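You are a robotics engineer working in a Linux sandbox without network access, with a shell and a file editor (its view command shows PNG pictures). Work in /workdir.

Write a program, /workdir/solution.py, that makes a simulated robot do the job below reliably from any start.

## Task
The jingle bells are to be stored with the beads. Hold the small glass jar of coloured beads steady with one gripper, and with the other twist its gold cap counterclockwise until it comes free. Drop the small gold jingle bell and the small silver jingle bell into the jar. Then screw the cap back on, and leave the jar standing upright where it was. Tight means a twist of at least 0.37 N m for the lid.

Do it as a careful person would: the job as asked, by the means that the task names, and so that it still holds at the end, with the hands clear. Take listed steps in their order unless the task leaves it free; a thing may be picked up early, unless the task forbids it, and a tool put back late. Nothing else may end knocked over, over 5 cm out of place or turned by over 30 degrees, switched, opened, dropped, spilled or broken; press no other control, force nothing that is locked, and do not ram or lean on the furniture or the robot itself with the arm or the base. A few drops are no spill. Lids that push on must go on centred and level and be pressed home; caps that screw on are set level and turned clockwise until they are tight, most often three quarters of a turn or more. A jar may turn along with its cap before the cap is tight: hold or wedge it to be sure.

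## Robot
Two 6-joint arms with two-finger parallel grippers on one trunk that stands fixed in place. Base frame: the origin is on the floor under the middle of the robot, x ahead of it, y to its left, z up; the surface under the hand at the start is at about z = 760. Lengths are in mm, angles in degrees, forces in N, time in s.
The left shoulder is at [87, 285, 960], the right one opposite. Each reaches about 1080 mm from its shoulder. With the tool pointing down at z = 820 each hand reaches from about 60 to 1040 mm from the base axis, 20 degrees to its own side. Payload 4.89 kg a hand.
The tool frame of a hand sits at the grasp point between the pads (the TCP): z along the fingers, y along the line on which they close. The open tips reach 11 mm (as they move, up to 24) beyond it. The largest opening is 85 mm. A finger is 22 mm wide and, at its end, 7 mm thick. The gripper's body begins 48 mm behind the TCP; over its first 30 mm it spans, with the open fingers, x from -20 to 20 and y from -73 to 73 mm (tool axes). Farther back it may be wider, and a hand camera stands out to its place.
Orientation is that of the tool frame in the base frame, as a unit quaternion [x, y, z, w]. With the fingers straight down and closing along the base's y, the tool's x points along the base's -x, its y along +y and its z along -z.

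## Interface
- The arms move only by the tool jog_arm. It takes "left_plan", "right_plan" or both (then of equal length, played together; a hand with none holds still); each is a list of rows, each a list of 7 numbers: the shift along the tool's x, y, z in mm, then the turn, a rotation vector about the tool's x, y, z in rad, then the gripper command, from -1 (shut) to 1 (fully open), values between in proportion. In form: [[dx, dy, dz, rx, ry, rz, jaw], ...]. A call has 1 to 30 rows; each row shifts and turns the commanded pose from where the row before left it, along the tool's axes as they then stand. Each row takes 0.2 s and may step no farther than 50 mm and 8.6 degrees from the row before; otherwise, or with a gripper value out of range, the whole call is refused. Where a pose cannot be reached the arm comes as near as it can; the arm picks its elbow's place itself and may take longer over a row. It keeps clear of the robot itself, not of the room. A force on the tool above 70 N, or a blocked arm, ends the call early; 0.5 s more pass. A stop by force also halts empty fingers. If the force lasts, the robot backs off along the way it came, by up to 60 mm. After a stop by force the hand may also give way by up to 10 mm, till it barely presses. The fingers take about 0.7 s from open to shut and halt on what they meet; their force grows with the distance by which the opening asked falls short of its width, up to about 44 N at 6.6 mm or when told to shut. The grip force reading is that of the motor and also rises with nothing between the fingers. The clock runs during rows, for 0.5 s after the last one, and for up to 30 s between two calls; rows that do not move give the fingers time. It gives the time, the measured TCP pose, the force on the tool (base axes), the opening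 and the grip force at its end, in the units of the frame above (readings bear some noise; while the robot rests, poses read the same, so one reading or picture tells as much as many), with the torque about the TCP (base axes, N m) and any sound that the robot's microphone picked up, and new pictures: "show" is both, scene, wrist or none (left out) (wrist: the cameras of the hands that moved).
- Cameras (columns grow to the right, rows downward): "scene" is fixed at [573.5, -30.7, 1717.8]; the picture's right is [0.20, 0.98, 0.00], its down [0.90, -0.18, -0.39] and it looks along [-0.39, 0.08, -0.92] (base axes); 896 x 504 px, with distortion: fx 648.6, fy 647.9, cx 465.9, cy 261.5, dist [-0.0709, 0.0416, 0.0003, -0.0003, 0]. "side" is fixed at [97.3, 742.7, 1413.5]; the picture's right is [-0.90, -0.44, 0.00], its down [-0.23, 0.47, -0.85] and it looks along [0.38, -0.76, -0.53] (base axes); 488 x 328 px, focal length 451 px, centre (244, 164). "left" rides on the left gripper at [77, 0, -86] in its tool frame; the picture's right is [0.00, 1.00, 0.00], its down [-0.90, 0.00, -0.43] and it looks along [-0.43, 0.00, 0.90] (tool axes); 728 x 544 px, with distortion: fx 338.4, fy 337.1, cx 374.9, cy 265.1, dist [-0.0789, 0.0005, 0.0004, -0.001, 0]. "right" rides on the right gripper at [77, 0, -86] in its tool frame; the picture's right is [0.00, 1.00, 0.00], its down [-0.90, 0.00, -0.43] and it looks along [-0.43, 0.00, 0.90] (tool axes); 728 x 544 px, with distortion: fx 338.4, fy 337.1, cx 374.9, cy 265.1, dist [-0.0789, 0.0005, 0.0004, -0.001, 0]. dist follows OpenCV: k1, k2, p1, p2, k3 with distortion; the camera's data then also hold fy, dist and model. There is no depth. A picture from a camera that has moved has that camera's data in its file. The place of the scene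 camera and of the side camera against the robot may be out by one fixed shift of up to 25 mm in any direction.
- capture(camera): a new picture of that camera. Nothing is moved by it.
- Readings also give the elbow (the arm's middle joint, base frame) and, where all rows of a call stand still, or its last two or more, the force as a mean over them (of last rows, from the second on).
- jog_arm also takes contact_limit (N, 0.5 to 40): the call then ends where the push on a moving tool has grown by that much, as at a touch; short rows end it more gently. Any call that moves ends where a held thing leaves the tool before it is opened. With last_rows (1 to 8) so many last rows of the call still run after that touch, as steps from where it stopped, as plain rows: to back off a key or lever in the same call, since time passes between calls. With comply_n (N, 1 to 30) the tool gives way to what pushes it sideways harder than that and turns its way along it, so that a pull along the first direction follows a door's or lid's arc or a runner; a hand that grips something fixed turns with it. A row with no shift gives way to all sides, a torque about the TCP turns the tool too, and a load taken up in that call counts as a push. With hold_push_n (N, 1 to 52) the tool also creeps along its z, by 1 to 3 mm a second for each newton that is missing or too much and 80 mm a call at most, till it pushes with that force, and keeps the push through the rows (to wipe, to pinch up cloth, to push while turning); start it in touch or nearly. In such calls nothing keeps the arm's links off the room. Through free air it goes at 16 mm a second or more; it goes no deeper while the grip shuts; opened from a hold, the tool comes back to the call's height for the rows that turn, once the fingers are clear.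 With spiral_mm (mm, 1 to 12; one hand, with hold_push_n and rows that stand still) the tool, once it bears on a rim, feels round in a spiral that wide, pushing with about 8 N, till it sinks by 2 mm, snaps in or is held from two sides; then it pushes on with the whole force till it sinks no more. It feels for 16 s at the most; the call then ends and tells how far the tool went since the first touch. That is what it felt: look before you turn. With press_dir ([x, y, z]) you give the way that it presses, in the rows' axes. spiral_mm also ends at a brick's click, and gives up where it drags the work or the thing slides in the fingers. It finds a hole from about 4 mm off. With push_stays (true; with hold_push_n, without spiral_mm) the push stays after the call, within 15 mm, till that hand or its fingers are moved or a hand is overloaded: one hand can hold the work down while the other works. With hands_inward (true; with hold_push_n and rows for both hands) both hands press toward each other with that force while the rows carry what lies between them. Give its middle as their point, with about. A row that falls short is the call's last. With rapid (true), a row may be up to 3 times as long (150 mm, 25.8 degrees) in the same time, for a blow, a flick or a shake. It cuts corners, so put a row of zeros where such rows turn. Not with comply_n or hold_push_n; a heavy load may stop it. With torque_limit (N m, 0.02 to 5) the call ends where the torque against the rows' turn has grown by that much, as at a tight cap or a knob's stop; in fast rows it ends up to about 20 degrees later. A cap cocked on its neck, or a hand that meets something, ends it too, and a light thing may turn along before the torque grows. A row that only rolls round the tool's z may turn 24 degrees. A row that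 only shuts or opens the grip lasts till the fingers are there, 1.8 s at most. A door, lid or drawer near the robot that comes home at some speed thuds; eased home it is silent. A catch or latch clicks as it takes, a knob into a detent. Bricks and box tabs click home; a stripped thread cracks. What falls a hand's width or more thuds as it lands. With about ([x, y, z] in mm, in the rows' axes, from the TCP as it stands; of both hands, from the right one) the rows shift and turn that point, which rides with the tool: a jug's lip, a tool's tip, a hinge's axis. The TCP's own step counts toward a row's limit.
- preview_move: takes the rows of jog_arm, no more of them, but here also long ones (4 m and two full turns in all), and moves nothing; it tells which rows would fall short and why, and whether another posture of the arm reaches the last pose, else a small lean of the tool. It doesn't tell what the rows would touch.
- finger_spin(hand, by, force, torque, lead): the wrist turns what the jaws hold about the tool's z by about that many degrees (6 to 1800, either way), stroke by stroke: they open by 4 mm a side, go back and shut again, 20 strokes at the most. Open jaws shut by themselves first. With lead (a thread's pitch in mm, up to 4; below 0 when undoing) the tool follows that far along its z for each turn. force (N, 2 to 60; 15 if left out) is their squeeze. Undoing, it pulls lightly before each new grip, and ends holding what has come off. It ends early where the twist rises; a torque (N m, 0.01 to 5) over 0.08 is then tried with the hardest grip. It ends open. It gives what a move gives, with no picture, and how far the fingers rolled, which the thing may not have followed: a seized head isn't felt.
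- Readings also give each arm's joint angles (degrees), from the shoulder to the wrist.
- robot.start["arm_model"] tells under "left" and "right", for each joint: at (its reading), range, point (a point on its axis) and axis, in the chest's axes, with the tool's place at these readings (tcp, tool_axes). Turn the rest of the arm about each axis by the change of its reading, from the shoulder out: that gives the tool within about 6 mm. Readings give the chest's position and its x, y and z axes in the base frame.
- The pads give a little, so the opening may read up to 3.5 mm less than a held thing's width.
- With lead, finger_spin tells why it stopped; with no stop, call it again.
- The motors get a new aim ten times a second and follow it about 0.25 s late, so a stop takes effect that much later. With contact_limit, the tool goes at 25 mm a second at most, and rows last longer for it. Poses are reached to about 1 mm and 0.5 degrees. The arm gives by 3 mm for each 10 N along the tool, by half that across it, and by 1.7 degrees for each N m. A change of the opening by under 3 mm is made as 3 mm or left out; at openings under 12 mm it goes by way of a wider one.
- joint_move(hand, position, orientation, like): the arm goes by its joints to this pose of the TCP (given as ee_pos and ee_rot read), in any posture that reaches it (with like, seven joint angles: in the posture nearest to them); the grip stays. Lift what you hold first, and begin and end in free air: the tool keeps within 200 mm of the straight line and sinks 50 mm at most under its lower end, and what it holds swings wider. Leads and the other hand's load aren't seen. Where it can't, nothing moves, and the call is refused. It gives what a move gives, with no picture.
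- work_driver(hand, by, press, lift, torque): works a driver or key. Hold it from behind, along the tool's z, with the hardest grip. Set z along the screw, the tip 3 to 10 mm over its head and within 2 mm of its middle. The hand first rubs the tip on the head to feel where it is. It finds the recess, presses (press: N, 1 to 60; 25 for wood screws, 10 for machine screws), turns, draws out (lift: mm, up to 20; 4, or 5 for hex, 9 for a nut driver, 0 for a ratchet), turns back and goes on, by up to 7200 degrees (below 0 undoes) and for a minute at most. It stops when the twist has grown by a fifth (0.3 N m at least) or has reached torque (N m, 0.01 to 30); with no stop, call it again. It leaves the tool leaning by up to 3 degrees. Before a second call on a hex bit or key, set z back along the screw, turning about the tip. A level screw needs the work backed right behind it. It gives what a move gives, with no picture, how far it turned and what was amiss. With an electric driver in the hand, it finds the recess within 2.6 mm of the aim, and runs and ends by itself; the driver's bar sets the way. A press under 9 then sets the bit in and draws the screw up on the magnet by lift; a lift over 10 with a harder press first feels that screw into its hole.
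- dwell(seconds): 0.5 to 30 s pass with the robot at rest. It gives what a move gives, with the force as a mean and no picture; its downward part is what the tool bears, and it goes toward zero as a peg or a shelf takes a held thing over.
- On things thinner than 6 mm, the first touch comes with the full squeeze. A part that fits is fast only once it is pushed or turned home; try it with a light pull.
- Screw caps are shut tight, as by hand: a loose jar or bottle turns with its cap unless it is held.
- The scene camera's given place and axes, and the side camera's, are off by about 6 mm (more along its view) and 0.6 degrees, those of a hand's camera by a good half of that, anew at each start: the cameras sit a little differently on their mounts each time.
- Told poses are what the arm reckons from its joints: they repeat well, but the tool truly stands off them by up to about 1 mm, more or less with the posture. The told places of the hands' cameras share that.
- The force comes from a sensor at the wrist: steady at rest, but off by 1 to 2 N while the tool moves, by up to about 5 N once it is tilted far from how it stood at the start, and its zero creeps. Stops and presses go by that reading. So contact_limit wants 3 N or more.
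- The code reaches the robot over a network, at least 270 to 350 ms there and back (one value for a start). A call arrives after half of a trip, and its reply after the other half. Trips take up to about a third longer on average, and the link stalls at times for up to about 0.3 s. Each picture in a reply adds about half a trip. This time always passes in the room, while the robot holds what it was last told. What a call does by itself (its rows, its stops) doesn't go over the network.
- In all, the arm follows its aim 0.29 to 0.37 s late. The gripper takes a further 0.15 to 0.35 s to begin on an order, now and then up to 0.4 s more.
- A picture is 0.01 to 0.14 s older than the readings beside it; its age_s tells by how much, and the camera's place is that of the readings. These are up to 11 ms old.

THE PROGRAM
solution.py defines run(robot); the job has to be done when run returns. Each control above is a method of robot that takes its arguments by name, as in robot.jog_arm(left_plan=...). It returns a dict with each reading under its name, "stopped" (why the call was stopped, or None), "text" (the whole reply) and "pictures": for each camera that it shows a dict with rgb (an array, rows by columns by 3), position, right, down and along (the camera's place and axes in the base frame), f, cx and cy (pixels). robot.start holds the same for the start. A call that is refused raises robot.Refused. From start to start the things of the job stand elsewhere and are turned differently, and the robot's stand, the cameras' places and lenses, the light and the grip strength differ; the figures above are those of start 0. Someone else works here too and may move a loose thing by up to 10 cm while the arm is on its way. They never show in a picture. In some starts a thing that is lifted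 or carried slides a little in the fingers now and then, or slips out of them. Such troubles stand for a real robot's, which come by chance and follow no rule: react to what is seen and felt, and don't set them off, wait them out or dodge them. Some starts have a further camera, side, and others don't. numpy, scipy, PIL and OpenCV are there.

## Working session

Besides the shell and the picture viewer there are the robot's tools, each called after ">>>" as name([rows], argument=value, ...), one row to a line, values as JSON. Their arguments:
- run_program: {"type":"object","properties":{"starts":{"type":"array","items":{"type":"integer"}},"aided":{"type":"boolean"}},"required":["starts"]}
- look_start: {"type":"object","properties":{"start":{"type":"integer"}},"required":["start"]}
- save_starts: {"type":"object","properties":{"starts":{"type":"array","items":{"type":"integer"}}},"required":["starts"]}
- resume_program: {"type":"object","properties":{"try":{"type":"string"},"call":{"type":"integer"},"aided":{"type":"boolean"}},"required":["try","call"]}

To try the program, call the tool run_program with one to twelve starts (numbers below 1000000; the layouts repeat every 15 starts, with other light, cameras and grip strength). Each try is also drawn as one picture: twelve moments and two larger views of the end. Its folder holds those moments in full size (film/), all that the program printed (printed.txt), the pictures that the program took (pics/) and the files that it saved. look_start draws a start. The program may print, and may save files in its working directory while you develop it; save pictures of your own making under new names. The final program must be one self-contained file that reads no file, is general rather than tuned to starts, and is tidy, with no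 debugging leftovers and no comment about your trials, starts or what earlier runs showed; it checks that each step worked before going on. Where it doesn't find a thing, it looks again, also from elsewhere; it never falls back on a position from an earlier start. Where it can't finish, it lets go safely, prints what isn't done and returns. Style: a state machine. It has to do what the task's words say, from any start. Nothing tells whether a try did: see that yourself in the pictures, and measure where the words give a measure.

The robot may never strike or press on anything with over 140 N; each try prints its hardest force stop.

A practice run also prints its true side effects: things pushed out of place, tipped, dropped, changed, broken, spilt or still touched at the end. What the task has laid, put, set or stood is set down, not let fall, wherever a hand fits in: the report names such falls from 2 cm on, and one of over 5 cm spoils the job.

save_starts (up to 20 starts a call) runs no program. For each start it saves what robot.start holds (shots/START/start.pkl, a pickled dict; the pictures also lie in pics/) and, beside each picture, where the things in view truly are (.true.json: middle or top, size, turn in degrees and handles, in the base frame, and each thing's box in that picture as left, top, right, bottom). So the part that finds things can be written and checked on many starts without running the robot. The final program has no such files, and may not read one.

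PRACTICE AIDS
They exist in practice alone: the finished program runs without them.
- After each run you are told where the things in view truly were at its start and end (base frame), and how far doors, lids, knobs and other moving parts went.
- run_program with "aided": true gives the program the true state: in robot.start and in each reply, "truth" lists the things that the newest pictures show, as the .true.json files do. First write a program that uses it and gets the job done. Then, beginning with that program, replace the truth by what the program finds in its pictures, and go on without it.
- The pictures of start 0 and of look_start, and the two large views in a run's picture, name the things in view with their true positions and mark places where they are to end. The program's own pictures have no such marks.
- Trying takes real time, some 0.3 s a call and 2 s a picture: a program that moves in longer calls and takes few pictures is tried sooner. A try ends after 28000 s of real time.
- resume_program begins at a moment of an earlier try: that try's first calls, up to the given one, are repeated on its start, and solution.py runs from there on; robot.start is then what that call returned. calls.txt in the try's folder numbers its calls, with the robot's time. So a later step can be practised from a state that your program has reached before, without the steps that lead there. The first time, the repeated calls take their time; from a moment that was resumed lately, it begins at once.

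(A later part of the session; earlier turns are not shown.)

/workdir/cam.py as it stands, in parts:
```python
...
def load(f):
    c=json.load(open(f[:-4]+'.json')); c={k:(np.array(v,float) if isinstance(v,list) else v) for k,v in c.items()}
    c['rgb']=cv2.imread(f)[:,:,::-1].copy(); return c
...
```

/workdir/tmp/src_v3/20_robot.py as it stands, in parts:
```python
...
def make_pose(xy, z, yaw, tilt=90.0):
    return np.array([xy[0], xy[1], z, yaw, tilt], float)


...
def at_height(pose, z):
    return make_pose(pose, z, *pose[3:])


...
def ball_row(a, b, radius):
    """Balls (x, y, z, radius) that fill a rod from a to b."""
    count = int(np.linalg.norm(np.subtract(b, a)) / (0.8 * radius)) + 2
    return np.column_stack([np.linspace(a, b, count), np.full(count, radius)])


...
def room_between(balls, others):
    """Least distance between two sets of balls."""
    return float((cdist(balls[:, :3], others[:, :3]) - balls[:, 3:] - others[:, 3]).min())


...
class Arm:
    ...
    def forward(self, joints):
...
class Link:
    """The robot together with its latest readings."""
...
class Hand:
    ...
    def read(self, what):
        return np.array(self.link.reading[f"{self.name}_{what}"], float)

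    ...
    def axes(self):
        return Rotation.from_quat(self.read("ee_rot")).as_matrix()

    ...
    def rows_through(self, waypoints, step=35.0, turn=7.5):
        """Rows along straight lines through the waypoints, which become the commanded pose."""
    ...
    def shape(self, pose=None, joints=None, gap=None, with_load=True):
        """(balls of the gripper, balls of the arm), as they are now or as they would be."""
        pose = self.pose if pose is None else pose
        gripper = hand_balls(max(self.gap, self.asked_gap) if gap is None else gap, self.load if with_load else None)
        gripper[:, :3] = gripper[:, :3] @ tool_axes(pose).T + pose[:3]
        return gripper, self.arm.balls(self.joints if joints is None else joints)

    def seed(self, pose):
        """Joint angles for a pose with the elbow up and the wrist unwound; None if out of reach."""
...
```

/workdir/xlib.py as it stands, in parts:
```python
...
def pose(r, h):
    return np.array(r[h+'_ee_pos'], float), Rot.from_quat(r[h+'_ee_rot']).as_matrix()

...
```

>>> run_program(starts=[0,1,2,12,6], aided=true)

```text
start 0: the program ran to its end; ended at 596 s after 255 calls; force stops 0; side effects: none; picture: runs/017_start0/film.png
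truly, at the start (base frame, mm): bead jar middle [354.0, 61.0, 804.0], turned 30.0 degrees; jingle bell middle [337.0, 204.0, 770.0], turned 94.0 degrees; jingle bell middle [407.0, -121.0, 770.0], turned -121.0 degrees; ornament stand middle [572.0, -180.0, 864.0], turned 90.0 degrees; bead bowl middle [468.0, 0.0, 783.0], turned 90.0 degrees; pipe cleaner middle [603.0, 278.0, 763.0]; pipe cleaner middle [632.0, 277.0, 763.0]; gift box lid middle [720.0, -180.0, 769.0], turned 93.0 degrees; lid middle [354.0, 61.0, 844.0], turned 29.0 degrees; star ornament middle [536.0, -345.0, 762.0], turned 110.0 degrees; rubber stamp middle [720.0, -330.0, 799.0], turned 158.0 degrees; coiling dowel middle [685.0, 230.0, 765.0], turned 94.0 degrees
truly, at the end (base frame, mm): bead jar middle [356.0, 60.0, 804.0], turned 30.0 degrees; jingle bell middle [366.0, 53.0, 791.0], turned 74.0 degrees; jingle bell middle [351.0, 48.0, 795.0], turned 91.0 degrees; sponge middle [550.0, -450.0, 776.0]; star ornament middle [536.0, -345.0, 762.0], turned 110.0 degrees; pipe cleaner middle [603.0, 278.0, 763.0]; pipe cleaner middle [632.0, 277.0, 763.0]
Both bells are in the jar, and its cap is on with 0.60 N m.
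OPEN turn_cap_over survey feel_cap turn_cap_over feel_cap BELL BELL CAP CLOSE

start 1: the program ran to its end; ended at 206 s after 88 calls; force stops 0; side effects: none; picture: runs/017_start1/film.png
truly, at the start (base frame, mm): bead jar middle [397.0, 154.0, 804.0], turned -45.0 degrees; jingle bell middle [369.0, -10.0, 770.0], turned -97.0 degrees; jingle bell middle [340.0, 54.0, 770.0], turned -64.0 degrees; lid middle [397.0, 154.0, 844.0], turned -45.0 degrees; pipe cleaner middle [603.0, 228.0, 763.0]; pipe cleaner middle [632.0, 227.0, 763.0]; yarn ball middle [629.0, 629.0, 806.0], turned 110.0 degrees; ornament stand middle [572.0, -230.0, 864.0], turned 90.0 degrees; bead bowl middle [667.0, -50.0, 783.0], turned 90.0 degrees; coiling dowel middle [685.0, 180.0, 765.0], turned 94.0 degrees; yarn end middle [687.0, 602.0, 776.0]
truly, at the end (base frame, mm): bead jar middle [397.0, 154.0, 804.0], turned -45.0 degrees; jingle bell middle [369.0, -10.0, 770.0], turned -97.0 degrees; jingle bell middle [340.0, 54.0, 770.0], turned -64.0 degrees; lid middle [294.0, -25.0, 785.0], turned -150.0 degrees; star ornament middle [536.0, -395.0, 762.0], turned 110.0 degrees; ornament stand middle [572.0, -230.0, 864.0], turned 90.0 degrees; yarn ball middle [629.0, 629.0, 806.0], turned 110.0 degrees; sponge middle [550.0, -500.0, 776.0]; yarn end middle [687.0, 602.0, 776.0]
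Stopped: the right hand's way is blocked: fell short.
While letting go: the right hand's way is blocked: fell short.
Not done: the gold bell isn't in the jar; the silver bell isn't in the jar; the cap isn't screwed on tight.
OPEN turn_cap_over survey

start 2: the program ran to its end; ended at 352 s after 150 calls; force stops 0; side effects: none; picture: runs/017_start2/film.png
truly, at the start (base frame, mm): bead jar middle [307.0, 48.0, 804.0], turned -154.0 degrees; jingle bell middle [367.0, -218.0, 770.0], turned -112.0 degrees; jingle bell middle [323.0, -33.0, 770.0], turned 11.0 degrees; rubber stamp middle [770.0, -330.0, 799.0], turned 158.0 degrees; sponge middle [600.0, -450.0, 776.0]; star ornament middle [586.0, -345.0, 762.0], turned 110.0 degrees; pipe cleaner middle [653.0, 278.0, 763.0]; pipe cleaner middle [682.0, 277.0, 763.0]; ink pad middle [770.0, -450.0, 768.0], turned 90.0 degrees; coiling dowel middle [735.0, 230.0, 765.0], turned 94.0 degrees; bead bowl middle [694.0, 0.0, 783.0], turned 90.0 degrees; wooden base middle [820.0, 190.0, 765.0], turned 90.0 degrees; ornament stand middle [622.0, -180.0, 864.0], turned 90.0 degrees; gift box lid middle [770.0, -180.0, 769.0], turned 93.0 degrees; mini pom-pom middle [827.0, 44.0, 771.0], turned 152.0 degrees; mini pom-pom middle [816.0, 30.0, 771.0], turned 126.0 degrees
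truly, at the end (base frame, mm): bead jar middle [305.0, 48.0, 804.0], turned -154.0 degrees; jingle bell middle [297.0, 52.0, 791.0], turned -20.0 degrees; jingle bell middle [313.0, 34.0, 796.0], turned 141.0 degrees; sponge middle [600.0, -450.0, 776.0]; star ornament middle [586.0, -345.0, 762.0], turned 110.0 degrees; yarn ball middle [679.0, 679.0, 806.0], turned 110.0 degrees
Stopped: there is no room to turn the cap over.
Not done: the cap isn't screwed on tight.
OPEN BELL BELL turn_cap_over survey feel_cap turn_cap_over

start 12: the program ran to its end; ended at 858 s after 372 calls; force stops 0; side effects: none; picture: runs/017_start12/film.png
truly, at the start (base frame, mm): bead jar middle [228.0, -148.0, 804.0], turned -69.0 degrees; jingle bell middle [251.0, 31.0, 770.0], turned 164.0 degrees; jingle bell middle [214.0, -3.0, 770.0], turned 93.0 degrees; sponge middle [550.0, -500.0, 776.0]; rubber stamp middle [720.0, -380.0, 799.0], turned 158.0 degrees; star ornament middle [536.0, -395.0, 762.0], turned 110.0 degrees; ink pad middle [720.0, -500.0, 768.0], turned 90.0 degrees; bead bowl middle [598.0, -50.0, 783.0], turned 90.0 degrees; ornament stand middle [572.0, -230.0, 864.0], turned 90.0 degrees; gift box lid middle [720.0, -230.0, 769.0], turned 93.0 degrees; lid middle [228.0, -148.0, 844.0], turned -69.0 degrees; ruled index card middle [890.0, -450.0, 761.0], turned 79.0 degrees; pipe cleaner middle [603.0, 228.0, 763.0]; gift box middle [840.0, -230.0, 795.0], turned 90.0 degrees
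truly, at the end (base frame, mm): bead jar middle [229.0, -148.0, 804.0], turned -69.0 degrees; jingle bell middle [223.0, -159.0, 790.0], turned 166.0 degrees; jingle bell middle [230.0, -134.0, 795.0], turned -122.0 degrees; sponge middle [550.0, -500.0, 776.0]; star ornament middle [536.0, -395.0, 762.0], turned 110.0 degrees; ornament stand middle [572.0, -230.0, 864.0], turned 90.0 degrees; lid middle [229.0, -148.0, 844.0], turned 159.0 degrees; rubber stamp middle [720.0, -380.0, 799.0], turned 158.0 degrees
The cap slipped out of the fingers; looking for it.
Both bells are in the jar, and its cap is on with 0.63 N m.
OPEN turn_cap_over survey feel_cap turn_cap_over survey feel_cap turn_cap_over survey feel_cap turn_cap_over survey feel_cap BELL BELL measure_neck fetch_cap set_cap recover_load survey feel_cap CAP CLOSE

start 6: the program ran to its end; ended at 548 s after 242 calls; force stops 0; side effects: none; picture: runs/017_start6/film.png
truly, at the start (base frame, mm): bead jar middle [283.0, 97.0, 804.0], turned -104.0 degrees; jingle bell middle [322.0, -87.0, 770.0], turned 0.0 degrees; jingle bell middle [441.0, -29.0, 770.0], turned 132.0 degrees; pipe cleaner middle [632.0, 377.0, 763.0]; pipe cleaner middle [603.0, 378.0, 763.0]; coiling dowel middle [685.0, 330.0, 765.0], turned 94.0 degrees; star ornament middle [536.0, -245.0, 762.0], turned 110.0 degrees; ornament stand middle [572.0, -80.0, 864.0], turned 90.0 degrees; wooden base middle [770.0, 290.0, 765.0], turned 90.0 degrees; sponge middle [550.0, -350.0, 776.0]; rubber stamp middle [720.0, -230.0, 799.0], turned 158.0 degrees; gift box lid middle [720.0, -80.0, 769.0], turned 93.0 degrees
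truly, at the end (base frame, mm): bead jar middle [284.0, 96.0, 804.0], turned -105.0 degrees; jingle bell middle [272.0, 96.0, 791.0], turned -66.0 degrees; jingle bell middle [292.0, 81.0, 796.0], turned -156.0 degrees; sponge middle [550.0, -350.0, 776.0]; pipe cleaner middle [603.0, 378.0, 763.0]; pipe cleaner middle [632.0, 377.0, 763.0]; star ornament middle [536.0, -245.0, 762.0], turned 110.0 degrees; coiling dowel middle [685.0, 330.0, 765.0], turned 94.0 degrees
The cap slipped out of the fingers; looking for it.
Both bells are in the jar, and its cap is on with 0.66 N m.
OPEN BELL BELL measure_neck fetch_cap set_cap recover_load survey feel_cap turn_cap_over feel_cap CAP CLOSE
```

```bash
cd /workdir && awk '/INJECT/{f=1} f' runs/017_start1/log.txt | cut -c1-260 | tail -32
```

```text
 #67 154s r n3 [290.5, 152.8, 784.5] yaw 150.0 F [0.1, 0.0, 0.1] T [-0.01, 0.02, 0.01] gap 66.4 
 #68 156s r n3 [289.7, 153.4, 783.4] yaw 150.0 F [0.0, -0.2, 0.2] T [0.04, 0.0, 0.01] gap 66.4 
 #69 158s r n1 [289.8, 153.4, 783.7] yaw 150.0 F [0.0, 0.2, 0.5] T [-0.02, -0.01, 0.01] gap 50.4 
== turn_cap_over
  -> flipping_place [array([290.56680873, -28.00455207]), np.int64(120)]
 #70 164s r n21 [290.3, -27.6, 884.5] yaw 120.1 F [-0.5, 0.2, -0.1] T [-0.03, -0.08, 0.01] gap 50.4 
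   MOVED lid 0 [291.0, 153.0, 768.0] -> [291.0, -29.0, 868.0] tilt 0
 #71 168s r n18 [290.4, -28.0, 797.8] yaw 120.3 F [-0.3, 0.2, 0.7] T [-0.04, -0.05, 0.02] gap 50.4 
   MOVED lid 0 [291.0, -29.0, 868.0] -> [291.0, -29.0, 782.0] tilt 0
 #72 171s r n16 [290.1, -28.2, 783.4] yaw 120.3 F [-0.1, -0.1, 0.4] T [0.01, -0.02, 0.02] gap 50.4 stopped in row 12 (right hand): the force on the tool changed by as much as was asked; the commanded pose now lies on the row's line, as far along as the tool go
   MOVED lid 0 [291.0, -29.0, 782.0] -> [291.0, -29.0, 768.0] tilt 0
 #73 173s r n1 [290.2, -28.1, 783.4] yaw 120.3 F [-0.3, -0.2, 0.4] T [0.03, -0.06, 0.02] gap 66.4 
 #74 175s r n4 [290.3, -28.1, 833.8] yaw 120.3 F [0.4, 0.2, -0.3] T [-0.03, 0.04, 0.01] gap 66.4 
 #75 177s r n5 [275.8, -2.4, 830.0] yaw 119.7 F [-1.2, -0.1, 1.2] T [0.11, -0.15, 0.1] gap 66.4 
 #76 180s r n11 [286.1, -20.8, 785.2] yaw 119.7 F [-1.4, 0.1, 1.8] T [0.12, -0.17, 0.09] gap 66.4 
 #77 182s r n1 [286.2, -20.7, 785.1] yaw 119.7 F [-1.2, 0.1, 1.7] T [0.11, -0.14, 0.07] gap 50.4 
 #78 187s r n19 [298.3, -43.0, 884.1] yaw 119.6 F [3.4, -1.8, 0.2] T [0.05, 0.24, 0.17] gap 50.4 
   MOVED lid 0 [291.0, -29.0, 768.0] -> [290.0, -28.0, 874.0] tilt 90
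 #79 191s r n16 [298.7, -42.5, 806.1] yaw 119.7 F [3.5, -2.5, 0.4] T [0.08, 0.23, 0.14] gap 50.4 
   MOVED lid 0 [290.0, -28.0, 874.0] -> [290.0, -27.0, 796.0] tilt 90
 #80 194s r n16 [299.1, -42.6, 795.1] yaw 119.6 F [4.3, -1.9, 1.0] T [0.04, 0.24, 0.21] gap 50.4 stopped in row 10 (right hand): the force on the tool changed by as much as was asked; the commanded pose now lies on the row's line, as far along as the tool got
   MOVED lid 0 [290.0, -27.0, 796.0] -> [290.0, -28.0, 785.0] tilt 90
 #81 195s r n1 [299.0, -42.6, 795.1] yaw 119.6 F [3.8, -2.2, 0.6] T [0.03, 0.24, 0.19] gap 65.9 
   MOVED lid 0 [290.0, -28.0, 785.0] -> [294.0, -25.0, 785.0] tilt 90
 #82 197s r n4 [320.8, -82.1, 816.4] yaw 119.6 F [3.7, -1.8, 0.1] T [0.05, 0.26, 0.19] gap 65.9 
== survey
 #83 200s r n24 [213.0, -293.2, 815.6] yaw 147.0 F [1.5, -0.1, -0.2] T [-0.02, 0.2, 0.02] gap 85.3 right hand out of reach, approached as far as the arm can: row 8 (row 8: the arm would meet the robot's body; short by 22.0 mm and 4.0 degrees)
 #84 201s r n16 [213.0, -292.8, 820.6] yaw 147.2 F [1.9, 0.1, -0.3] T [-0.05, 0.25, 0.05] gap 85.3 right hand out of reach, approached as far as the arm can: row 1 (row 1: the arm would meet the robot's body; short by 28.0 mm and 0.0 degrees)
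 #85 202s r n16 [213.1, -292.9, 820.6] yaw 147.2 F [1.9, 0.0, -0.3] T [-0.04, 0.25, 0.03] gap 85.3 right hand out of reach, approached as far as the arm can: row 1 (row 1: the arm would meet the robot's body; short by 32.0 mm and 0.0 degrees)
 #86 203s r n16 [213.1, -292.9, 820.6] yaw 147.2 F [1.8, 0.0, -0.6] T [-0.02, 0.25, 0.03] gap 85.3 right hand out of reach, approached as far as the arm can: row 1 (row 1: the arm would meet the robot's body; short by 32.0 mm and 0.0 degrees)
 #87 204s r n16 [213.1, -292.9, 820.6] yaw 147.2 F [2.0, -0.1, -0.6] T [-0.02, 0.29, 0.04] gap 85.3 right hand out of reach, approached as far as the arm can: row 1 (row 1: the arm would meet the robot's body; short by 32.0 mm and 0.0 degrees)
 #88 206s r n16 [213.1, -292.9, 820.6] yaw 147.2 F [1.8, -0.1, -0.5] T [-0.01, 0.26, 0.03] gap 85.3 right hand out of reach, approached as far as the arm can: row 1 (row 1: the arm would meet the robot's body; short by 32.0 mm and 0.0 degrees)
```

```bash
cd /workdir && awk '/INJECT/{f=1} f' runs/017_start12/log.txt | grep -E '^==|MOVED|->|stopped|INJECT' | grep -v 'sight\|measure' | cut -c1-170 | head -90
```

```text
INJECT before pick_bell
== turn_cap_over
  -> flipping_place [array([ 331.44667233, -234.61384087]), np.int64(90)]
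   MOVED lid 0 [332.0, -235.0, 768.0] -> [333.0, -234.0, 867.0] tilt 0
   MOVED lid 0 [333.0, -234.0, 867.0] -> [333.0, -233.0, 781.0] tilt 0
 #83 200s r n16 [331.7, -233.7, 782.9] yaw 90.3 F [0.0, 0.2, 0.5] T [-0.03, -0.03, -0.01] gap 50.4 stopped in row 13 (right hand): the force on the tool changed by as muc
   MOVED lid 0 [333.0, -233.0, 781.0] -> [332.0, -233.0, 768.0] tilt 0
   MOVED lid 0 [331.0, -233.0, 768.0] -> [332.0, -234.0, 878.0] tilt 90
   MOVED lid 0 [332.0, -234.0, 878.0] -> [332.0, -234.0, 800.0] tilt 90
 #91 223s r n16 [331.2, -251.8, 790.9] yaw 89.9 F [1.3, 1.7, 2.3] T [-0.35, 0.05, 0.16] gap 50.4 stopped in row 13 (right hand): the force on the tool changed by as much 
   MOVED lid 0 [332.0, -234.0, 800.0] -> [332.0, -234.0, 786.0] tilt 88
   MOVED lid 0 [332.0, -234.0, 786.0] -> [326.0, -265.0, 768.0] tilt 179
== survey
  -> take_stock [] [226.89, -148.53] [322.87, -266.04] (7.0, 19.0) {'gold': array([250.25,  30.  ]), 'silver': array([212.97704376,  -4.42420815])}
== feel_cap
== turn_cap_over
  -> flipping_place [array([ 424.22050099, -220.35901835]), np.int64(90)]
   MOVED lid 0 [327.0, -265.0, 768.0] -> [425.0, -221.0, 868.0] tilt 180
   MOVED lid 0 [425.0, -221.0, 868.0] -> [425.0, -221.0, 767.0] tilt 180
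== survey
  -> take_stock [] [226.64, -148.45] [421.27, -220.4] (7.0, 19.0) {'gold': array([250.5,  30.5]), 'silver': array([212.73427618,  -3.36330048])}
== feel_cap
== turn_cap_over
  -> flipping_place [array([ 311.64041796, -295.66934866]), np.int64(90)]
   MOVED lid 0 [425.0, -221.0, 768.0] -> [312.0, -296.0, 868.0] tilt 179
   MOVED lid 0 [312.0, -296.0, 868.0] -> [312.0, -295.0, 782.0] tilt 179
 #154 373s r n16 [311.6, -295.0, 784.0] yaw 90.1 F [0.4, 0.1, 1.2] T [-0.01, 0.01, 0.02] gap 50.4 stopped in row 11 (right hand): the force on the tool changed by as much
   MOVED lid 0 [312.0, -295.0, 782.0] -> [312.0, -295.0, 768.0] tilt 179
   MOVED lid 0 [312.0, -295.0, 768.0] -> [308.0, -295.0, 767.0] tilt 180
== survey
  -> take_stock [] [226.64, -148.49] [305.16, -296.91] (7.0, 19.0) {'gold': array([250.  ,  30.25]), 'silver': array([212.67799866,  -4.15041842])}
== feel_cap
== turn_cap_over
  -> flipping_place [array([ 386.38800084, -206.63644113]), np.int64(240)]
   MOVED lid 0 [308.0, -295.0, 768.0] -> [377.0, -216.0, 868.0] tilt 180
   MOVED lid 0 [377.0, -216.0, 868.0] -> [386.0, -205.0, 868.0] tilt 180
   MOVED lid 0 [386.0, -205.0, 868.0] -> [386.0, -206.0, 781.0] tilt 180
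 #195 473s l n16 [386.0, -206.3, 784.1] yaw 240.3 F [-0.5, 0.6, 0.7] T [-0.09, -0.08, 0.02] gap 50.4 stopped in row 12 (left hand): the force on the tool changed by as mu
   MOVED lid 0 [386.0, -206.0, 781.0] -> [386.0, -206.0, 768.0] tilt 180
   MOVED lid 0 [386.0, -206.0, 768.0] -> [386.0, -207.0, 876.0] tilt 90
   MOVED lid 0 [386.0, -207.0, 876.0] -> [417.0, -178.0, 770.0] tilt 3
   MOVED lid 0 [417.0, -178.0, 770.0] -> [414.0, -178.0, 767.0] tilt 0
== survey
  -> take_stock [] [226.79, -148.62] [411.82, -178.39] (7.0, 19.0) {'gold': array([250.5 ,  30.25]), 'silver': array([212.79762422,  -3.99139224])}
== feel_cap
 #227 547s l n12 [414.9, -177.9, 798.8] yaw 90.0 F [-0.2, 0.7, 0.7] T [-0.08, -0.04, 0.02] gap 0.0 stopped in row 9 (left hand): the force on the tool changed by as much 
== pick_bell
  -> bell_grasp [250.5, 30.25, 786.5, 210.0, 90.0]
   MOVED jingle bell 0 [251.0, 31.0, 770.0] -> [251.0, 31.0, 797.0] tilt 1
== drop_bell
   MOVED jingle bell 0 [251.0, 31.0, 797.0] -> [235.0, -142.0, 876.0] tilt 1
   MOVED jingle bell 0 [236.0, -142.0, 876.0] -> [229.0, -147.0, 859.0] tilt 1
   MOVED jingle bell 0 [229.0, -147.0, 859.0] -> [222.0, -159.0, 791.0] tilt 100
== check_bell
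== pick_bell
  -> bell_grasp [212.8, -3.99, 786.5, 180.0, 90.0]
   MOVED jingle bell 1 [214.0, -2.0, 770.0] -> [214.0, -2.0, 796.0] tilt 2
== drop_bell
   MOVED jingle bell 1 [214.0, -2.0, 796.0] -> [239.0, -148.0, 875.0] tilt 2
   MOVED jingle bell 1 [239.0, -148.0, 876.0] -> [229.0, -148.0, 859.0] tilt 2
   MOVED jingle bell 1 [229.0, -148.0, 859.0] -> [232.0, -133.0, 797.0] tilt 93
== check_bell
== fetch_cap
   MOVED lid 0 [414.0, -178.0, 768.0] -> [414.0, -178.0, 780.0] tilt 0
== set_cap
   MOVED lid 0 [414.0, -178.0, 780.0] -> [360.0, -116.0, 767.0] tilt 0
== recover_load
== survey
  -> take_stock [] [226.63, -148.38] [358.5, -115.41] (7.0, 19.0) {}
== feel_cap
 #292 677s l n12 [359.5, -115.9, 798.6] yaw 90.1 F [-0.4, 1.0, 0.7] T [-0.13, -0.06, 0.02] gap 0.0 stopped in row 8 (left hand): the force on the tool changed by as much 
== fetch_cap
   MOVED lid 0 [360.0, -116.0, 768.0] -> [360.0, -115.0, 779.0] tilt 0
== set_cap
   MOVED lid 0 [360.0, -115.0, 779.0] -> [228.0, -148.0, 867.0] tilt 0
   MOVED lid 0 [228.0, -148.0, 867.0] -> [228.0, -148.0, 857.0] tilt 0
 #317 726s l n16 [228.1, -148.2, 863.1] yaw 134.8 F [-0.4, 1.1, -0.1] T [-0.12, -0.05, 0.01] gap 50.4 stopped in row 13 (left hand): the force on the tool changed by as m
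   MOVED lid 0 [228.0, -148.0, 858.0] -> [228.0, -148.0, 847.0] tilt 0
== check_cap
== hold_jar
  -> plan_hold ['right', np.float64(120.0)]
== aim_at_cap
== tighten
== check_tight
== finish
```

```bash
cd /workdir && grep -n "MOVED lid 0 \[425.0, -221.0, 868.0\] -> \[425.0, -221.0, 767" -B5 -A5 runs/017_start12/log.txt | cut -c1-300; echo; grep -n "MOVED lid 0 \[386.0, -207.0, 876.0\] ->" -B4 -A5 runs/017_start12/log.txt | cut -c1-300; echo; grep -n "MOVED lid 0 \[414.0, -178.0, 780.0\] ->" -B6 -A3 runs/017_start12/log.txt | cut -c1-300; echo;  grep -n "MOVED lid 0 \[312.0, -295.0, 768.0\] ->" -B5 -A3 runs/017_start12/log.txt | cut -c1-300
```

```text
152-== turn_cap_over
153-  -> flipping_place [array([ 424.22050099, -220.35901835]), np.int64(90)]
154- #121 291s r n15 [424.2, -220.2, 884.1] yaw 90.2 F [0.0, -0.1, 0.4] T [0.0, 0.01, 0.0] gap 49.6 
155-   MOVED lid 0 [327.0, -265.0, 768.0] -> [425.0, -221.0, 868.0] tilt 180
156- #122 296s r n18 [424.5, -220.7, 797.6] yaw 90.2 F [0.1, -0.4, 0.3] T [0.04, 0.0, 0.0] gap 38.4 stopped in row 18 (right hand): the held thing left the tool; the commanded pose is now the measured one
157:   MOVED lid 0 [425.0, -221.0, 868.0] -> [425.0, -221.0, 767.0] tilt 180
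158- #123 298s r n1 [424.6, -220.6, 797.5] yaw 90.2 F [0.0, 0.1, 0.0] T [-0.03, 0.01, 0.0] gap 66.3 
159- #124 300s r n4 [424.0, -220.7, 847.6] yaw 90.0 F [0.4, -0.1, -0.2] T [0.01, 0.06, -0.02] gap 66.3 
160-== survey
161- #125 304s r n19 [398.8, -480.1, 1080.2] yaw 179.8 F [0.2, 0.0, -0.2] T [-0.01, 0.04, -0.03] gap 85.1 
162- #126 308s l n11 [468.4, 200.6, 1080.2] yaw 180.0 F [-0.4, 0.6, 0.0] T [-0.07, -0.06, 0.01] gap 84.7 

245- #200 484s l n1 [382.1, -213.1, 784.8] yaw 239.8 F [-0.4, 0.4, 0.3] T [-0.01, -0.03, -0.07] gap 50.4 
246- #201 489s l n19 [394.7, -191.5, 884.5] yaw 240.0 F [-0.9, 0.3, 0.7] T [-0.04, -0.17, 0.2] gap 50.4 
247-   MOVED lid 0 [386.0, -206.0, 768.0] -> [386.0, -207.0, 876.0] tilt 90
248- #202 491s l n16 [394.2, -191.7, 848.1] yaw 240.0 F [-0.7, 0.4, 0.4] T [-0.06, -0.14, 0.21] gap 37.6 stopped in row 8 (left hand): the held thing left the tool; the commanded pose is now the measured one
249:   MOVED lid 0 [386.0, -207.0, 876.0] -> [417.0, -178.0, 770.0] tilt 3
250- #203 493s l n1 [394.2, -191.7, 848.1] yaw 240.0 F [-0.6, 0.5, 0.4] T [-0.07, -0.13, 0.2] gap 65.5 
251-   MOVED lid 0 [417.0, -178.0, 770.0] -> [414.0, -178.0, 767.0] tilt 0
252- #204 495s l n4 [417.2, -152.7, 869.1] yaw 240.2 F [-0.4, 0.3, 0.1] T [-0.12, -0.1, 0.14] gap 65.5 
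253-== survey
254- #205 501s l n27 [400.3, 479.4, 1080.0] yaw 180.1 F [-0.2, 0.0, -0.5] T [0.01, -0.05, 0.01] gap 85.1 

327- #264 619s l n3 [414.5, -178.2, 783.5] yaw 180.3 F [-0.4, 0.7, 0.4] T [-0.11, -0.07, 0.02] gap 65.9 
328- #265 621s l n1 [414.5, -178.2, 783.6] yaw 180.3 F [-0.2, 0.4, 0.1] T [-0.06, -0.03, 0.01] gap 50.7 
329- #267 623s l n2 [414.3, -178.2, 795.7] yaw 180.3 F [0.0, 0.5, -0.4] T [-0.07, 0.0, 0.0] gap 50.7 
330-   MOVED lid 0 [414.0, -178.0, 768.0] -> [414.0, -178.0, 780.0] tilt 0
331-== set_cap
332- #268 626s l n20 [364.5, -170.5, 884.2] yaw 180.3 F [-0.1, 0.4, 0.0] T [-0.03, -0.01, 0.01] gap 19.6 stopped in row 10 (left hand): the held thing left the tool; the commanded pose is now the measured one
333:   MOVED lid 0 [414.0, -178.0, 780.0] -> [360.0, -116.0, 767.0] tilt 0
334-== recover_load
335- #269 628s l n3 [364.3, -170.3, 908.8] yaw 180.3 F [-0.2, 0.3, -0.3] T [-0.04, -0.03, 0.01] gap 0.0 
336-== survey

195- #156 376s r n4 [311.3, -295.0, 833.8] yaw 90.1 F [0.3, -0.2, -0.3] T [0.01, 0.04, -0.01] gap 66.3 
196- #157 378s r n5 [311.2, -266.9, 829.2] yaw 89.9 F [0.5, -1.0, -0.7] T [0.08, 0.06, -0.01] gap 66.3 
197- #158 381s r n11 [311.5, -287.5, 784.4] yaw 89.9 F [0.3, -0.6, -0.7] T [0.02, 0.04, 0.0] gap 66.3 
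198- #159 384s r n1 [311.5, -287.4, 784.5] yaw 89.9 F [0.5, -0.7, -0.6] T [0.05, 0.06, -0.02] gap 50.4 
199- #160 386s r n19 [311.0, -287.2, 855.7] yaw 90.0 F [-0.3, -0.9, -0.8] T [0.07, -0.02, 0.01] gap 35.9 stopped in row 6 (right hand): the held thing left the tool; the commanded pose is now the measured one
200:   MOVED lid 0 [312.0, -295.0, 768.0] -> [308.0, -295.0, 767.0] tilt 180
201- #161 388s r n1 [311.0, -287.2, 855.6] yaw 90.0 F [-0.1, -1.1, -1.2] T [0.07, 0.0, -0.01] gap 65.9 
202- #162 390s r n4 [310.4, -266.4, 900.6] yaw 90.1 F [0.4, -0.7, -0.7] T [0.03, 0.04, -0.03] gap 65.9 
203-== survey
```

```bash
cd /workdir && grep -l "left the tool" runs/*/log.txt; ls runs | grep -E 'start(12|27|42|57|72)$'; grep -c . runs/017_start12/printed.txt; grep -h "grip strength\|finger_force" runs/017_start12/calls.txt | head -3; head -c 600 runs/017_start12/calls.txt
```

```text
runs/012_start2/log.txt
runs/017_start12/log.txt
008_start12
010_start27
013_start12
015_start57
016_start72
017_start12
3
1 3.3 s jog_arm
2 3.6 s capture
3 4.2 s capture
4 6.2 s jog_arm
5 6.5 s capture
6 7.1 s capture
7 9.4 s jog_arm
8 9.8 s capture
9 10.4 s capture
10 12.3 s jog_arm
11 12.7 s capture
12 13.2 s capture
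13 29.8 s jog_arm
14 30.1 s capture
15 30.6 s capture
16 32.8 s jog_arm
17 33.1 s capture
18 33.7 s capture
19 36.0 s jog_arm
20 36.4 s capture
21 37.0 s capture
22 39.1 s jog_arm
23 39.5 s capture
24 40.0 s capture
25 55.1 s jog_arm
26 59.5 s jog_arm
27 59.9 s capture
28 64.8 s jog_arm
29 65.1 s capture
30 68.6 s jog_arm
31 69.0 s capture
32 72.4 s jog_arm
33 72.8 s capture
34 75.7 s jog_arm
35 80
```

View /workdir/runs/017_start12/film.png

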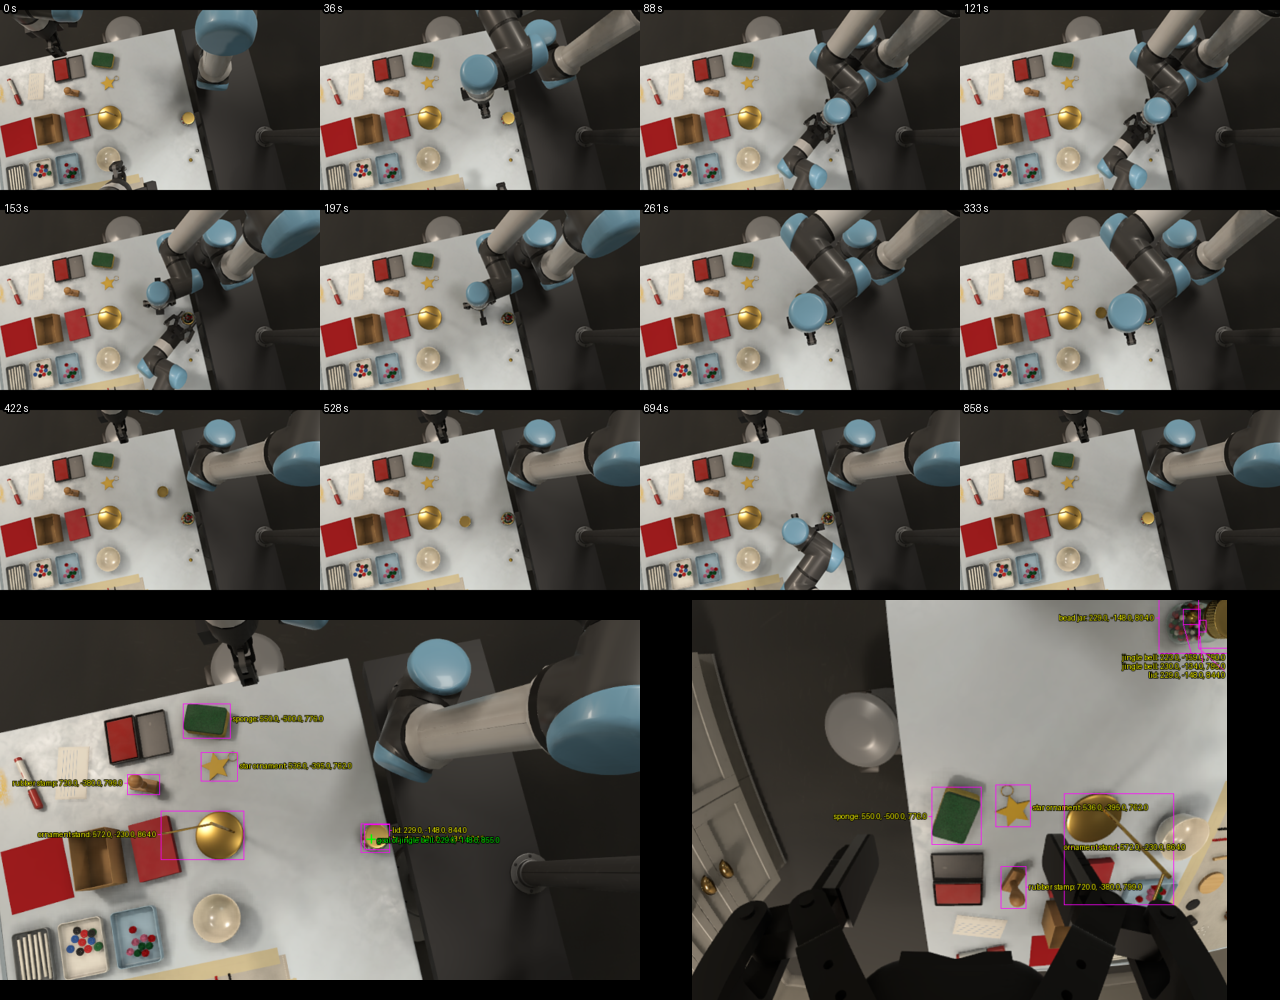

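```bash
cd /workdir && grep -n "left the tool" -B4 -A3 runs/012_start2/log.txt | cut -c1-260; echo; grep -E "^ #.* n1 .*gap (4[5-9]|5[0-2])" runs/017_start12/log.txt | cut -c1-120 | awk '{print $1,$2,$3,$NF}' | tr '\n' ';'; echo; grep -E "^ #.* n1 .*gap (4[5-9]|5[0-2])" runs/013_start12/log.txt | cut -c1-120 | awk '{print $1,$2,$3,$NF}' | tr '\n' ';'; echo; awk '/INJECT/{f=1} f' runs/017_start2/log.txt | grep -E '^==|MOVED|->|stopped|INJECT' | grep -v 'sight\|measure' | cut -c1-150 | head -40
```

```text
169-   MOVED jingle bell 0 [272.0, 61.0, 791.0] -> [557.0, -107.0, 791.0] tilt 82
170-   MOVED jingle bell 1 [286.0, 37.0, 796.0] -> [576.0, -127.0, 796.0] tilt 113
171-   MOVED lid 0 [554.0, -121.0, 767.0] -> [619.0, -94.0, 767.0] tilt 180
172-  -> sight None
173: #130 282s r n6 [567.5, -96.8, 862.6] yaw 239.9 F [0.2, -0.1, 0.6] T [0.04, 0.03, -0.02] gap 66.6 stopped in row 3 (right hand): the held thing left the tool; the commanded pose is now the measured one
174-   MOVED jingle bell 0 [557.0, -106.0, 791.0] -> [555.0, -106.0, 791.0] tilt 84
175- #131 284s r n5 [574.1, -88.7, 957.7] yaw 239.9 F [-0.6, 0.5, -0.3] T [-0.05, -0.09, -0.02] gap 65.9 
176-  -> sight [619.37, -95.64]

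#41 92s r 50.7;#44 100s r 50.7;#48 108s r 50.0;#51 116s r 50.0;#54 123s r 50.7;#57 130s r 50.7;#60 138s r 50.0;#80 187s r 50.4;#88 211s r 50.4;#120 287s r 49.6;#151 360s r 50.4;#159 384s r 50.4;#191 456s l 50.4;#200 484s l 50.4;#265 621s l 50.7;#308 708s l 50.4;#342 784s l 50.0;#347 798s l 50.7;#354 815s l 50.0;#358 827s l 50.4;
#28 66s l 50.7;#31 72s l 50.7;#37 84s l 50.4;#40 91s l 50.4;#44 100s l 50.7;#47 107s l 50.7;#50 114s l 50.4;#101 223s l 50.0;
   MOVED jingle bell 0 [297.0, 53.0, 792.0] -> [297.0, 52.0, 792.0] tilt 58
== turn_cap_over
  -> flipping_place [array([ 390.94048813, -100.05868189]), np.int64(90)]
   MOVED lid 0 [434.0, 1.0, 768.0] -> [391.0, -100.0, 868.0] tilt 1
   MOVED lid 0 [391.0, -100.0, 868.0] -> [392.0, -99.0, 782.0] tilt 1
 #99 225s r n16 [391.6, -99.0, 783.9] yaw 90.1 F [-1.0, 0.4, 1.2] T [-0.03, -0.16, -0.01] gap 50.6 stopped in row 12 (right hand): the force on the to
   MOVED lid 0 [392.0, -99.0, 782.0] -> [392.0, -99.0, 768.0] tilt 1
   MOVED lid 0 [391.0, -99.0, 768.0] -> [391.0, -100.0, 877.0] tilt 90
   MOVED lid 0 [391.0, -100.0, 877.0] -> [391.0, -99.0, 799.0] tilt 90
 #107 248s r n16 [390.8, -117.0, 792.7] yaw 90.1 F [0.3, 1.4, 0.3] T [-0.08, -0.04, -0.04] gap 50.6 stopped in row 11 (right hand): the force on the t
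   MOVED lid 0 [391.0, -99.0, 799.0] -> [391.0, -99.0, 785.0] tilt 90
   MOVED lid 0 [391.0, -99.0, 786.0] -> [391.0, -99.0, 880.0] tilt 180
   MOVED lid 0 [391.0, -99.0, 880.0] -> [391.0, -99.0, 781.0] tilt 180
 #115 273s r n16 [391.0, -111.5, 778.6] yaw 89.9 F [1.4, 1.3, 0.8] T [-0.06, -0.02, 0.05] gap 50.6 stopped in row 7 (right hand): the force on the too
   MOVED lid 0 [391.0, -99.0, 781.0] -> [391.0, -99.0, 774.0] tilt 180
   MOVED lid 0 [391.0, -99.0, 774.0] -> [391.0, -100.0, 767.0] tilt 180
== survey
  -> take_stock [] [304.67, 46.79] [390.49, -101.51] (7.0, 19.0) {}
== feel_cap
== turn_cap_over
   MOVED lid 0 [391.0, -100.0, 768.0] -> [391.0, -100.0, 868.0] tilt 180
   MOVED lid 0 [391.0, -100.0, 868.0] -> [392.0, -100.0, 780.0] tilt 180
 #147 343s r n16 [390.9, -101.2, 782.7] yaw 90.2 F [-0.6, 0.4, 0.3] T [-0.07, -0.06, 0.0] gap 49.9 stopped in row 10 (right hand): the force on the to
   MOVED lid 0 [392.0, -100.0, 780.0] -> [391.0, -100.0, 768.0] tilt 180
```

```bash
cd /workdir
cp -r src tmp/src_v4 && cat src/10_head.py src/20_robot.py > solution.py && cat >> solution.py <<'E'

import re, json
def run(robot):
    link = Link(robot); out = []
    for hand in link.hands:
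        keep = hand.pose.copy(), hand.aim.copy()
        base = hand.arm.points[0]
        print(hand.name, base, hand.arm.points[1])
        for z in (790, 850, 920, 1000, 1080):
            for yaw, tilt in ((180, 90), (90, 90), (270, 90), (180 + 60 * hand.side, 25)):
                for b in (0, -50 * hand.side):
                    hand.pose, hand.aim = keep[0].copy(), keep[1].copy()
                    d = np.array([np.cos(np.radians(b)), np.sin(np.radians(b))])
                    far, near = make_pose(base[:2] + 330 * d, z, yaw, tilt), make_pose(base[:2] + 60 * d, z, yaw, tilt)
                    rows = hand.rows_through([at_height(far, 1080), far], step=400, turn=60); n = len(rows)
                    rows += hand.rows_through([near], step=15)
                    r = robot.preview_move(**{hand.name + "_plan": rows})
                    out.append(dict(hand=hand.name, far=far.tolist(), near=near.tolist(), n=n, text=r["text"]))
    json.dump(out, open("prev.json", "w"))
    print(out[0]["text"][:600]); print(out[3]["text"][:600])
E
```

```text
(no output)
```

>>> run_program(starts=[0], aided=true)

```text
start 0: the program ran to its end; ended at 32 s after 80 calls; force stops 0; side effects: none; picture: runs/018_start0/film.png
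truly, at the start (base frame, mm): bead jar middle [354.0, 61.0, 804.0], turned 30.0 degrees; jingle bell middle [337.0, 204.0, 770.0], turned 94.0 degrees; jingle bell middle [407.0, -121.0, 770.0], turned -121.0 degrees; ornament stand middle [572.0, -180.0, 864.0], turned 90.0 degrees; bead bowl middle [468.0, 0.0, 783.0], turned 90.0 degrees; pipe cleaner middle [603.0, 278.0, 763.0]; pipe cleaner middle [632.0, 277.0, 763.0]; gift box lid middle [720.0, -180.0, 769.0], turned 93.0 degrees; lid middle [354.0, 61.0, 844.0], turned 29.0 degrees; star ornament middle [536.0, -345.0, 762.0], turned 110.0 degrees; rubber stamp middle [720.0, -330.0, 799.0], turned 158.0 degrees; coiling dowel middle [685.0, 230.0, 765.0], turned 94.0 degrees
truly, at the end (base frame, mm): bead jar middle [354.0, 61.0, 804.0], turned 30.0 degrees; jingle bell middle [337.0, 204.0, 770.0], turned 94.0 degrees; jingle bell middle [407.0, -121.0, 770.0], turned -121.0 degrees; ornament stand middle [572.0, -180.0, 864.0], turned 90.0 degrees; bead bowl middle [468.0, 0.0, 783.0], turned 90.0 degrees; pipe cleaner middle [603.0, 278.0, 763.0]; pipe cleaner middle [632.0, 277.0, 763.0]; gift box lid middle [720.0, -180.0, 769.0], turned 93.0 degrees; lid middle [354.0, 61.0, 844.0], turned 29.0 degrees; star ornament middle [536.0, -345.0, 762.0], turned 110.0 degrees; rubber stamp middle [720.0, -330.0, 799.0], turned 158.0 degrees; coiling dowel middle [685.0, 230.0, 765.0], turned 94.0 degrees
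left [ 60.  419.9 960. ] [ 87.  284.6 960. ]
right [  60.  -420.1  960. ] [  25.  -286.6  960. ]
left hand would fall short: row 7, 8, 9, 10, 11, 12, 13, 14, 15, 16, 17, 18, 19, 20 (row 7: the arm would meet the robot's body; short by 13.0 mm and 0.0 degrees; no clear posture reaches the last pose from here)
left hand would fall short: row 8, 9, 10, 11, 12, 13, 14, 15, 16, 17, 18, 19, 20, 21 (row 8: the arm would meet the robot's body; short by 12.0 mm and 0.0 degrees; no clear posture reaches the last pose from here)
```

```bash
cd /workdir && cat > t_base.py <<'E'
import json,re,pickle,numpy as np
exec(open('src/10_head.py').read()+open('src/20_robot.py').read())
class R: start=pickle.load(open('shots/0/start.pkl','rb'))
link=Link(R); H={h.name:h for h in link.hands}
def rep(h,pose,joints=None):
    j=h.seed(pose) if joints is None else joints
    if j is None: return 'noIK'
    g,a=h.shape(pose,j,85); b=h.arm.points[0]
    col=ball_row(np.r_[b[:2],740],np.r_[b[:2],960],1.0); col[:,3]=0
    tcp, tool, (_, shoulder, elbow, w1, w2, _), axes = h.arm.forward(j)
    upper = elbow - axes[1] * ((elbow - shoulder) @ axes[1])
    n=len(ball_row(shoulder, upper, 58))+len(ball_row(upper, elbow, 66))
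    n2=n+len(ball_row(elbow,w1,48))
    return 'g-col %.0f  g-upper %.0f  wrist-col %.0f wrist-upper %.0f'%(room_between(g,col),room_between(g,a[:len(ball_row(shoulder, upper, 58))]),room_between(a[n2:],col),room_between(a[n2:],a[:len(ball_row(shoulder, upper, 58))]))+' j '+str(j.round().astype(int).tolist())
for o in json.load(open('runs/018_start0/prev.json')):
    if o['hand']!='right': continue
    m=re.search(r'\(row (\d+): ([^;]*); short by ([\d.]+)',o['text'])
    far,near=np.array(o['far']),np.array(o['near']); h=H[o['hand']]
    if not m: print(far[2:],'ok'); continue
    k=int(m[1])-o['n']; d=15*k-float(m[3]); pose=far+(near-far)*d/270
    print(far[2:].astype(int),pose[:2].round(),'r %.0f'%(330-d),m[2][-12:],rep(h,pose))
print(rep(H['right'],np.array([213,-293,816,147,55.])))
E
python3 t_base.py
```

```text
[790 180  90] [ 328. -420.] r 268 robot's body noIK
[790 180  90] [ 232. -215.] r 268 robot's body noIK
[790  90  90] [ 328. -420.] r 268 robot's body noIK
[790  90  90] [ 232. -215.] r 268 robot's body noIK
[790 270  90] [ 328. -420.] r 268 robot's body noIK
[790 270  90] [ 232. -215.] r 268 robot's body noIK
[790 120  25] [ 215. -420.] r 155 robot's body g-col 104  g-upper 69  wrist-col 204 wrist-upper 122 j [-60, 20, 144, 99, 90, 0]
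[790 120  25] [ 215. -235.] r 241 robot's body g-col 154  g-upper 48  wrist-col 131 wrist-upper 59 j [-32, 16, 155, 109, 64, 13]
[850 180  90] [ 284. -420.] r 224 robot's body noIK
[850 180  90] [ 207. -245.] r 229 robot's body noIK
[850  90  90] [ 284. -420.] r 224 robot's body noIK
[850  90  90] [ 205. -248.] r 225 robot's body noIK
[850 270  90] [ 284. -420.] r 224 robot's body noIK
[850 270  90] [ 205. -248.] r 225 robot's body noIK
[850 120  25] [ 207. -420.] r 147 robot's body g-col 96  g-upper 52  wrist-col 209 wrist-upper 120 j [-61, 7, 143, 85, 91, -1]
[850 120  25] [ 218. -232.] r 246 robot's body g-col 158  g-upper 33  wrist-col 149 wrist-upper 75 j [-30, 0, 152, 90, 63, 14]
[920 180  90] [ 268. -420.] r 208 robot's body g-col 122  g-upper 51  wrist-col 159 wrist-upper 83 j [-40, -50, 150, 100, 90, -40]
[920 180  90] [ 196. -258.] r 211 robot's body g-col 153  g-upper 27  wrist-col 160 wrist-upper 84 j [11, -49, 150, 101, 90, 11]
[920  90  90] [ 268. -420.] r 208 robot's body g-col 131  g-upper 47  wrist-col 159 wrist-upper 83 j [-40, -50, 150, 100, 90, 50]
[920  90  90] [ 197. -257.] r 213 robot's body g-col 164  g-upper 32  wrist-col 160 wrist-upper 85 j [11, -49, 150, 102, 90, 101]
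[920 270  90] [ 268. -420.] r 208 robot's body g-col 131  g-upper 47  wrist-col 159 wrist-upper 83 j [-40, -50, 150, 100, 90, -130]
[920 270  90] [ 197. -257.] r 213 robot's body g-col 152  g-upper 32  wrist-col 161 wrist-upper 85 j [11, -48, 150, 102, 90, -79]
[920 120  25] [ 223. -420.] r 163 robot's body g-col 112  g-upper 32  wrist-col 226 wrist-upper 131 j [-59, -3, 137, 69, 89, 1]
[920 120  25] [ 241. -204.] r 282 robot's body g-col 193  g-upper 27  wrist-col 204 wrist-upper 107 j [-22, -10, 144, 74, 56, 18]
[1000  180   90] [ 271. -420.] r 211 robot's body g-col 174  g-upper 71  wrist-col 237 wrist-upper 148 j [-39, -51, 139, 88, 90, -39]
[1000  180   90] [ 163. -297.] r 161 robot's body g-col 121  g-upper 31  wrist-col 215 wrist-upper 119 j [-6, -66, 140, 74, 90, -6]
[1000   90   90] [ 271. -420.] r 211 robot's body g-col 155  g-upper 65  wrist-col 237 wrist-upper 148 j [-39, -51, 139, 88, 90, 51]
[1000   90   90] [ 183. -274.] r 191 robot's body g-col 156  g-upper 29  wrist-col 232 wrist-upper 142 j [5, -56, 140, 83, 90, 95]
[1000  270   90] [ 271. -420.] r 211 robot's body g-col 155  g-upper 65  wrist-col 237 wrist-upper 148 j [-39, -51, 139, 88, 90, -129]
[1000  270   90] [ 183. -274.] r 191 robot's body g-col 156  g-upper 29  wrist-col 232 wrist-upper 142 j [5, -56, 140, 83, 90, -85]
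[1000  120   25] [ 215. -420.] r 155 robot's body g-col 111  g-upper 27  wrist-col 239 wrist-upper 141 j [-60, -13, 130, 53, 90, 0]
[1000  120   25] [ 234. -213.] r 270 robot's body g-col 192  g-upper 24  wrist-col 239 wrist-upper 119 j [-25, -21, 136, 55, 58, 17]
[1080  180   90] [ 265. -420.] r 205 robot's body g-col 228  g-upper 103  wrist-col 305 wrist-upper 204 j [-41, -50, 127, 77, 90, -41]
[1080  180   90] [ 147. -317.] r 135 this posture g-col 144  g-upper 45  wrist-col 269 wrist-upper 171 j [-33, -71, 126, 55, 90, -33]
[1080   90   90] [ 265. -420.] r 205 robot's body g-col 187  g-upper 101  wrist-col 305 wrist-upper 204 j [-41, -50, 127, 77, 90, 49]
[1080   90   90] [ 147. -317.] r 135 this posture g-col 149  g-upper 41  wrist-col 269 wrist-upper 171 j [-33, -71, 126, 55, 90, 57]
[1080  270   90] [ 265. -420.] r 205 robot's body g-col 187  g-upper 101  wrist-col 305 wrist-upper 204 j [-41, -50, 127, 77, 90, -131]
[1080  270   90] [ 147. -317.] r 135 this posture g-col 149  g-upper 41  wrist-col 269 wrist-upper 171 j [-32, -71, 126, 55, 90, -122]
[1080  120   25] [ 174. -420.] r 114 robot's body noIK
[1080  120   25] [ 210. -242.] r 233 robot's body g-col 198  g-upper 13  wrist-col 254 wrist-upper 130 j [-34, -30, 128, 36, 66, 12]
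g-col 137  g-upper 27  wrist-col 140 wrist-upper 67 j [-18, -12, 153, 107, 82, 12]
```

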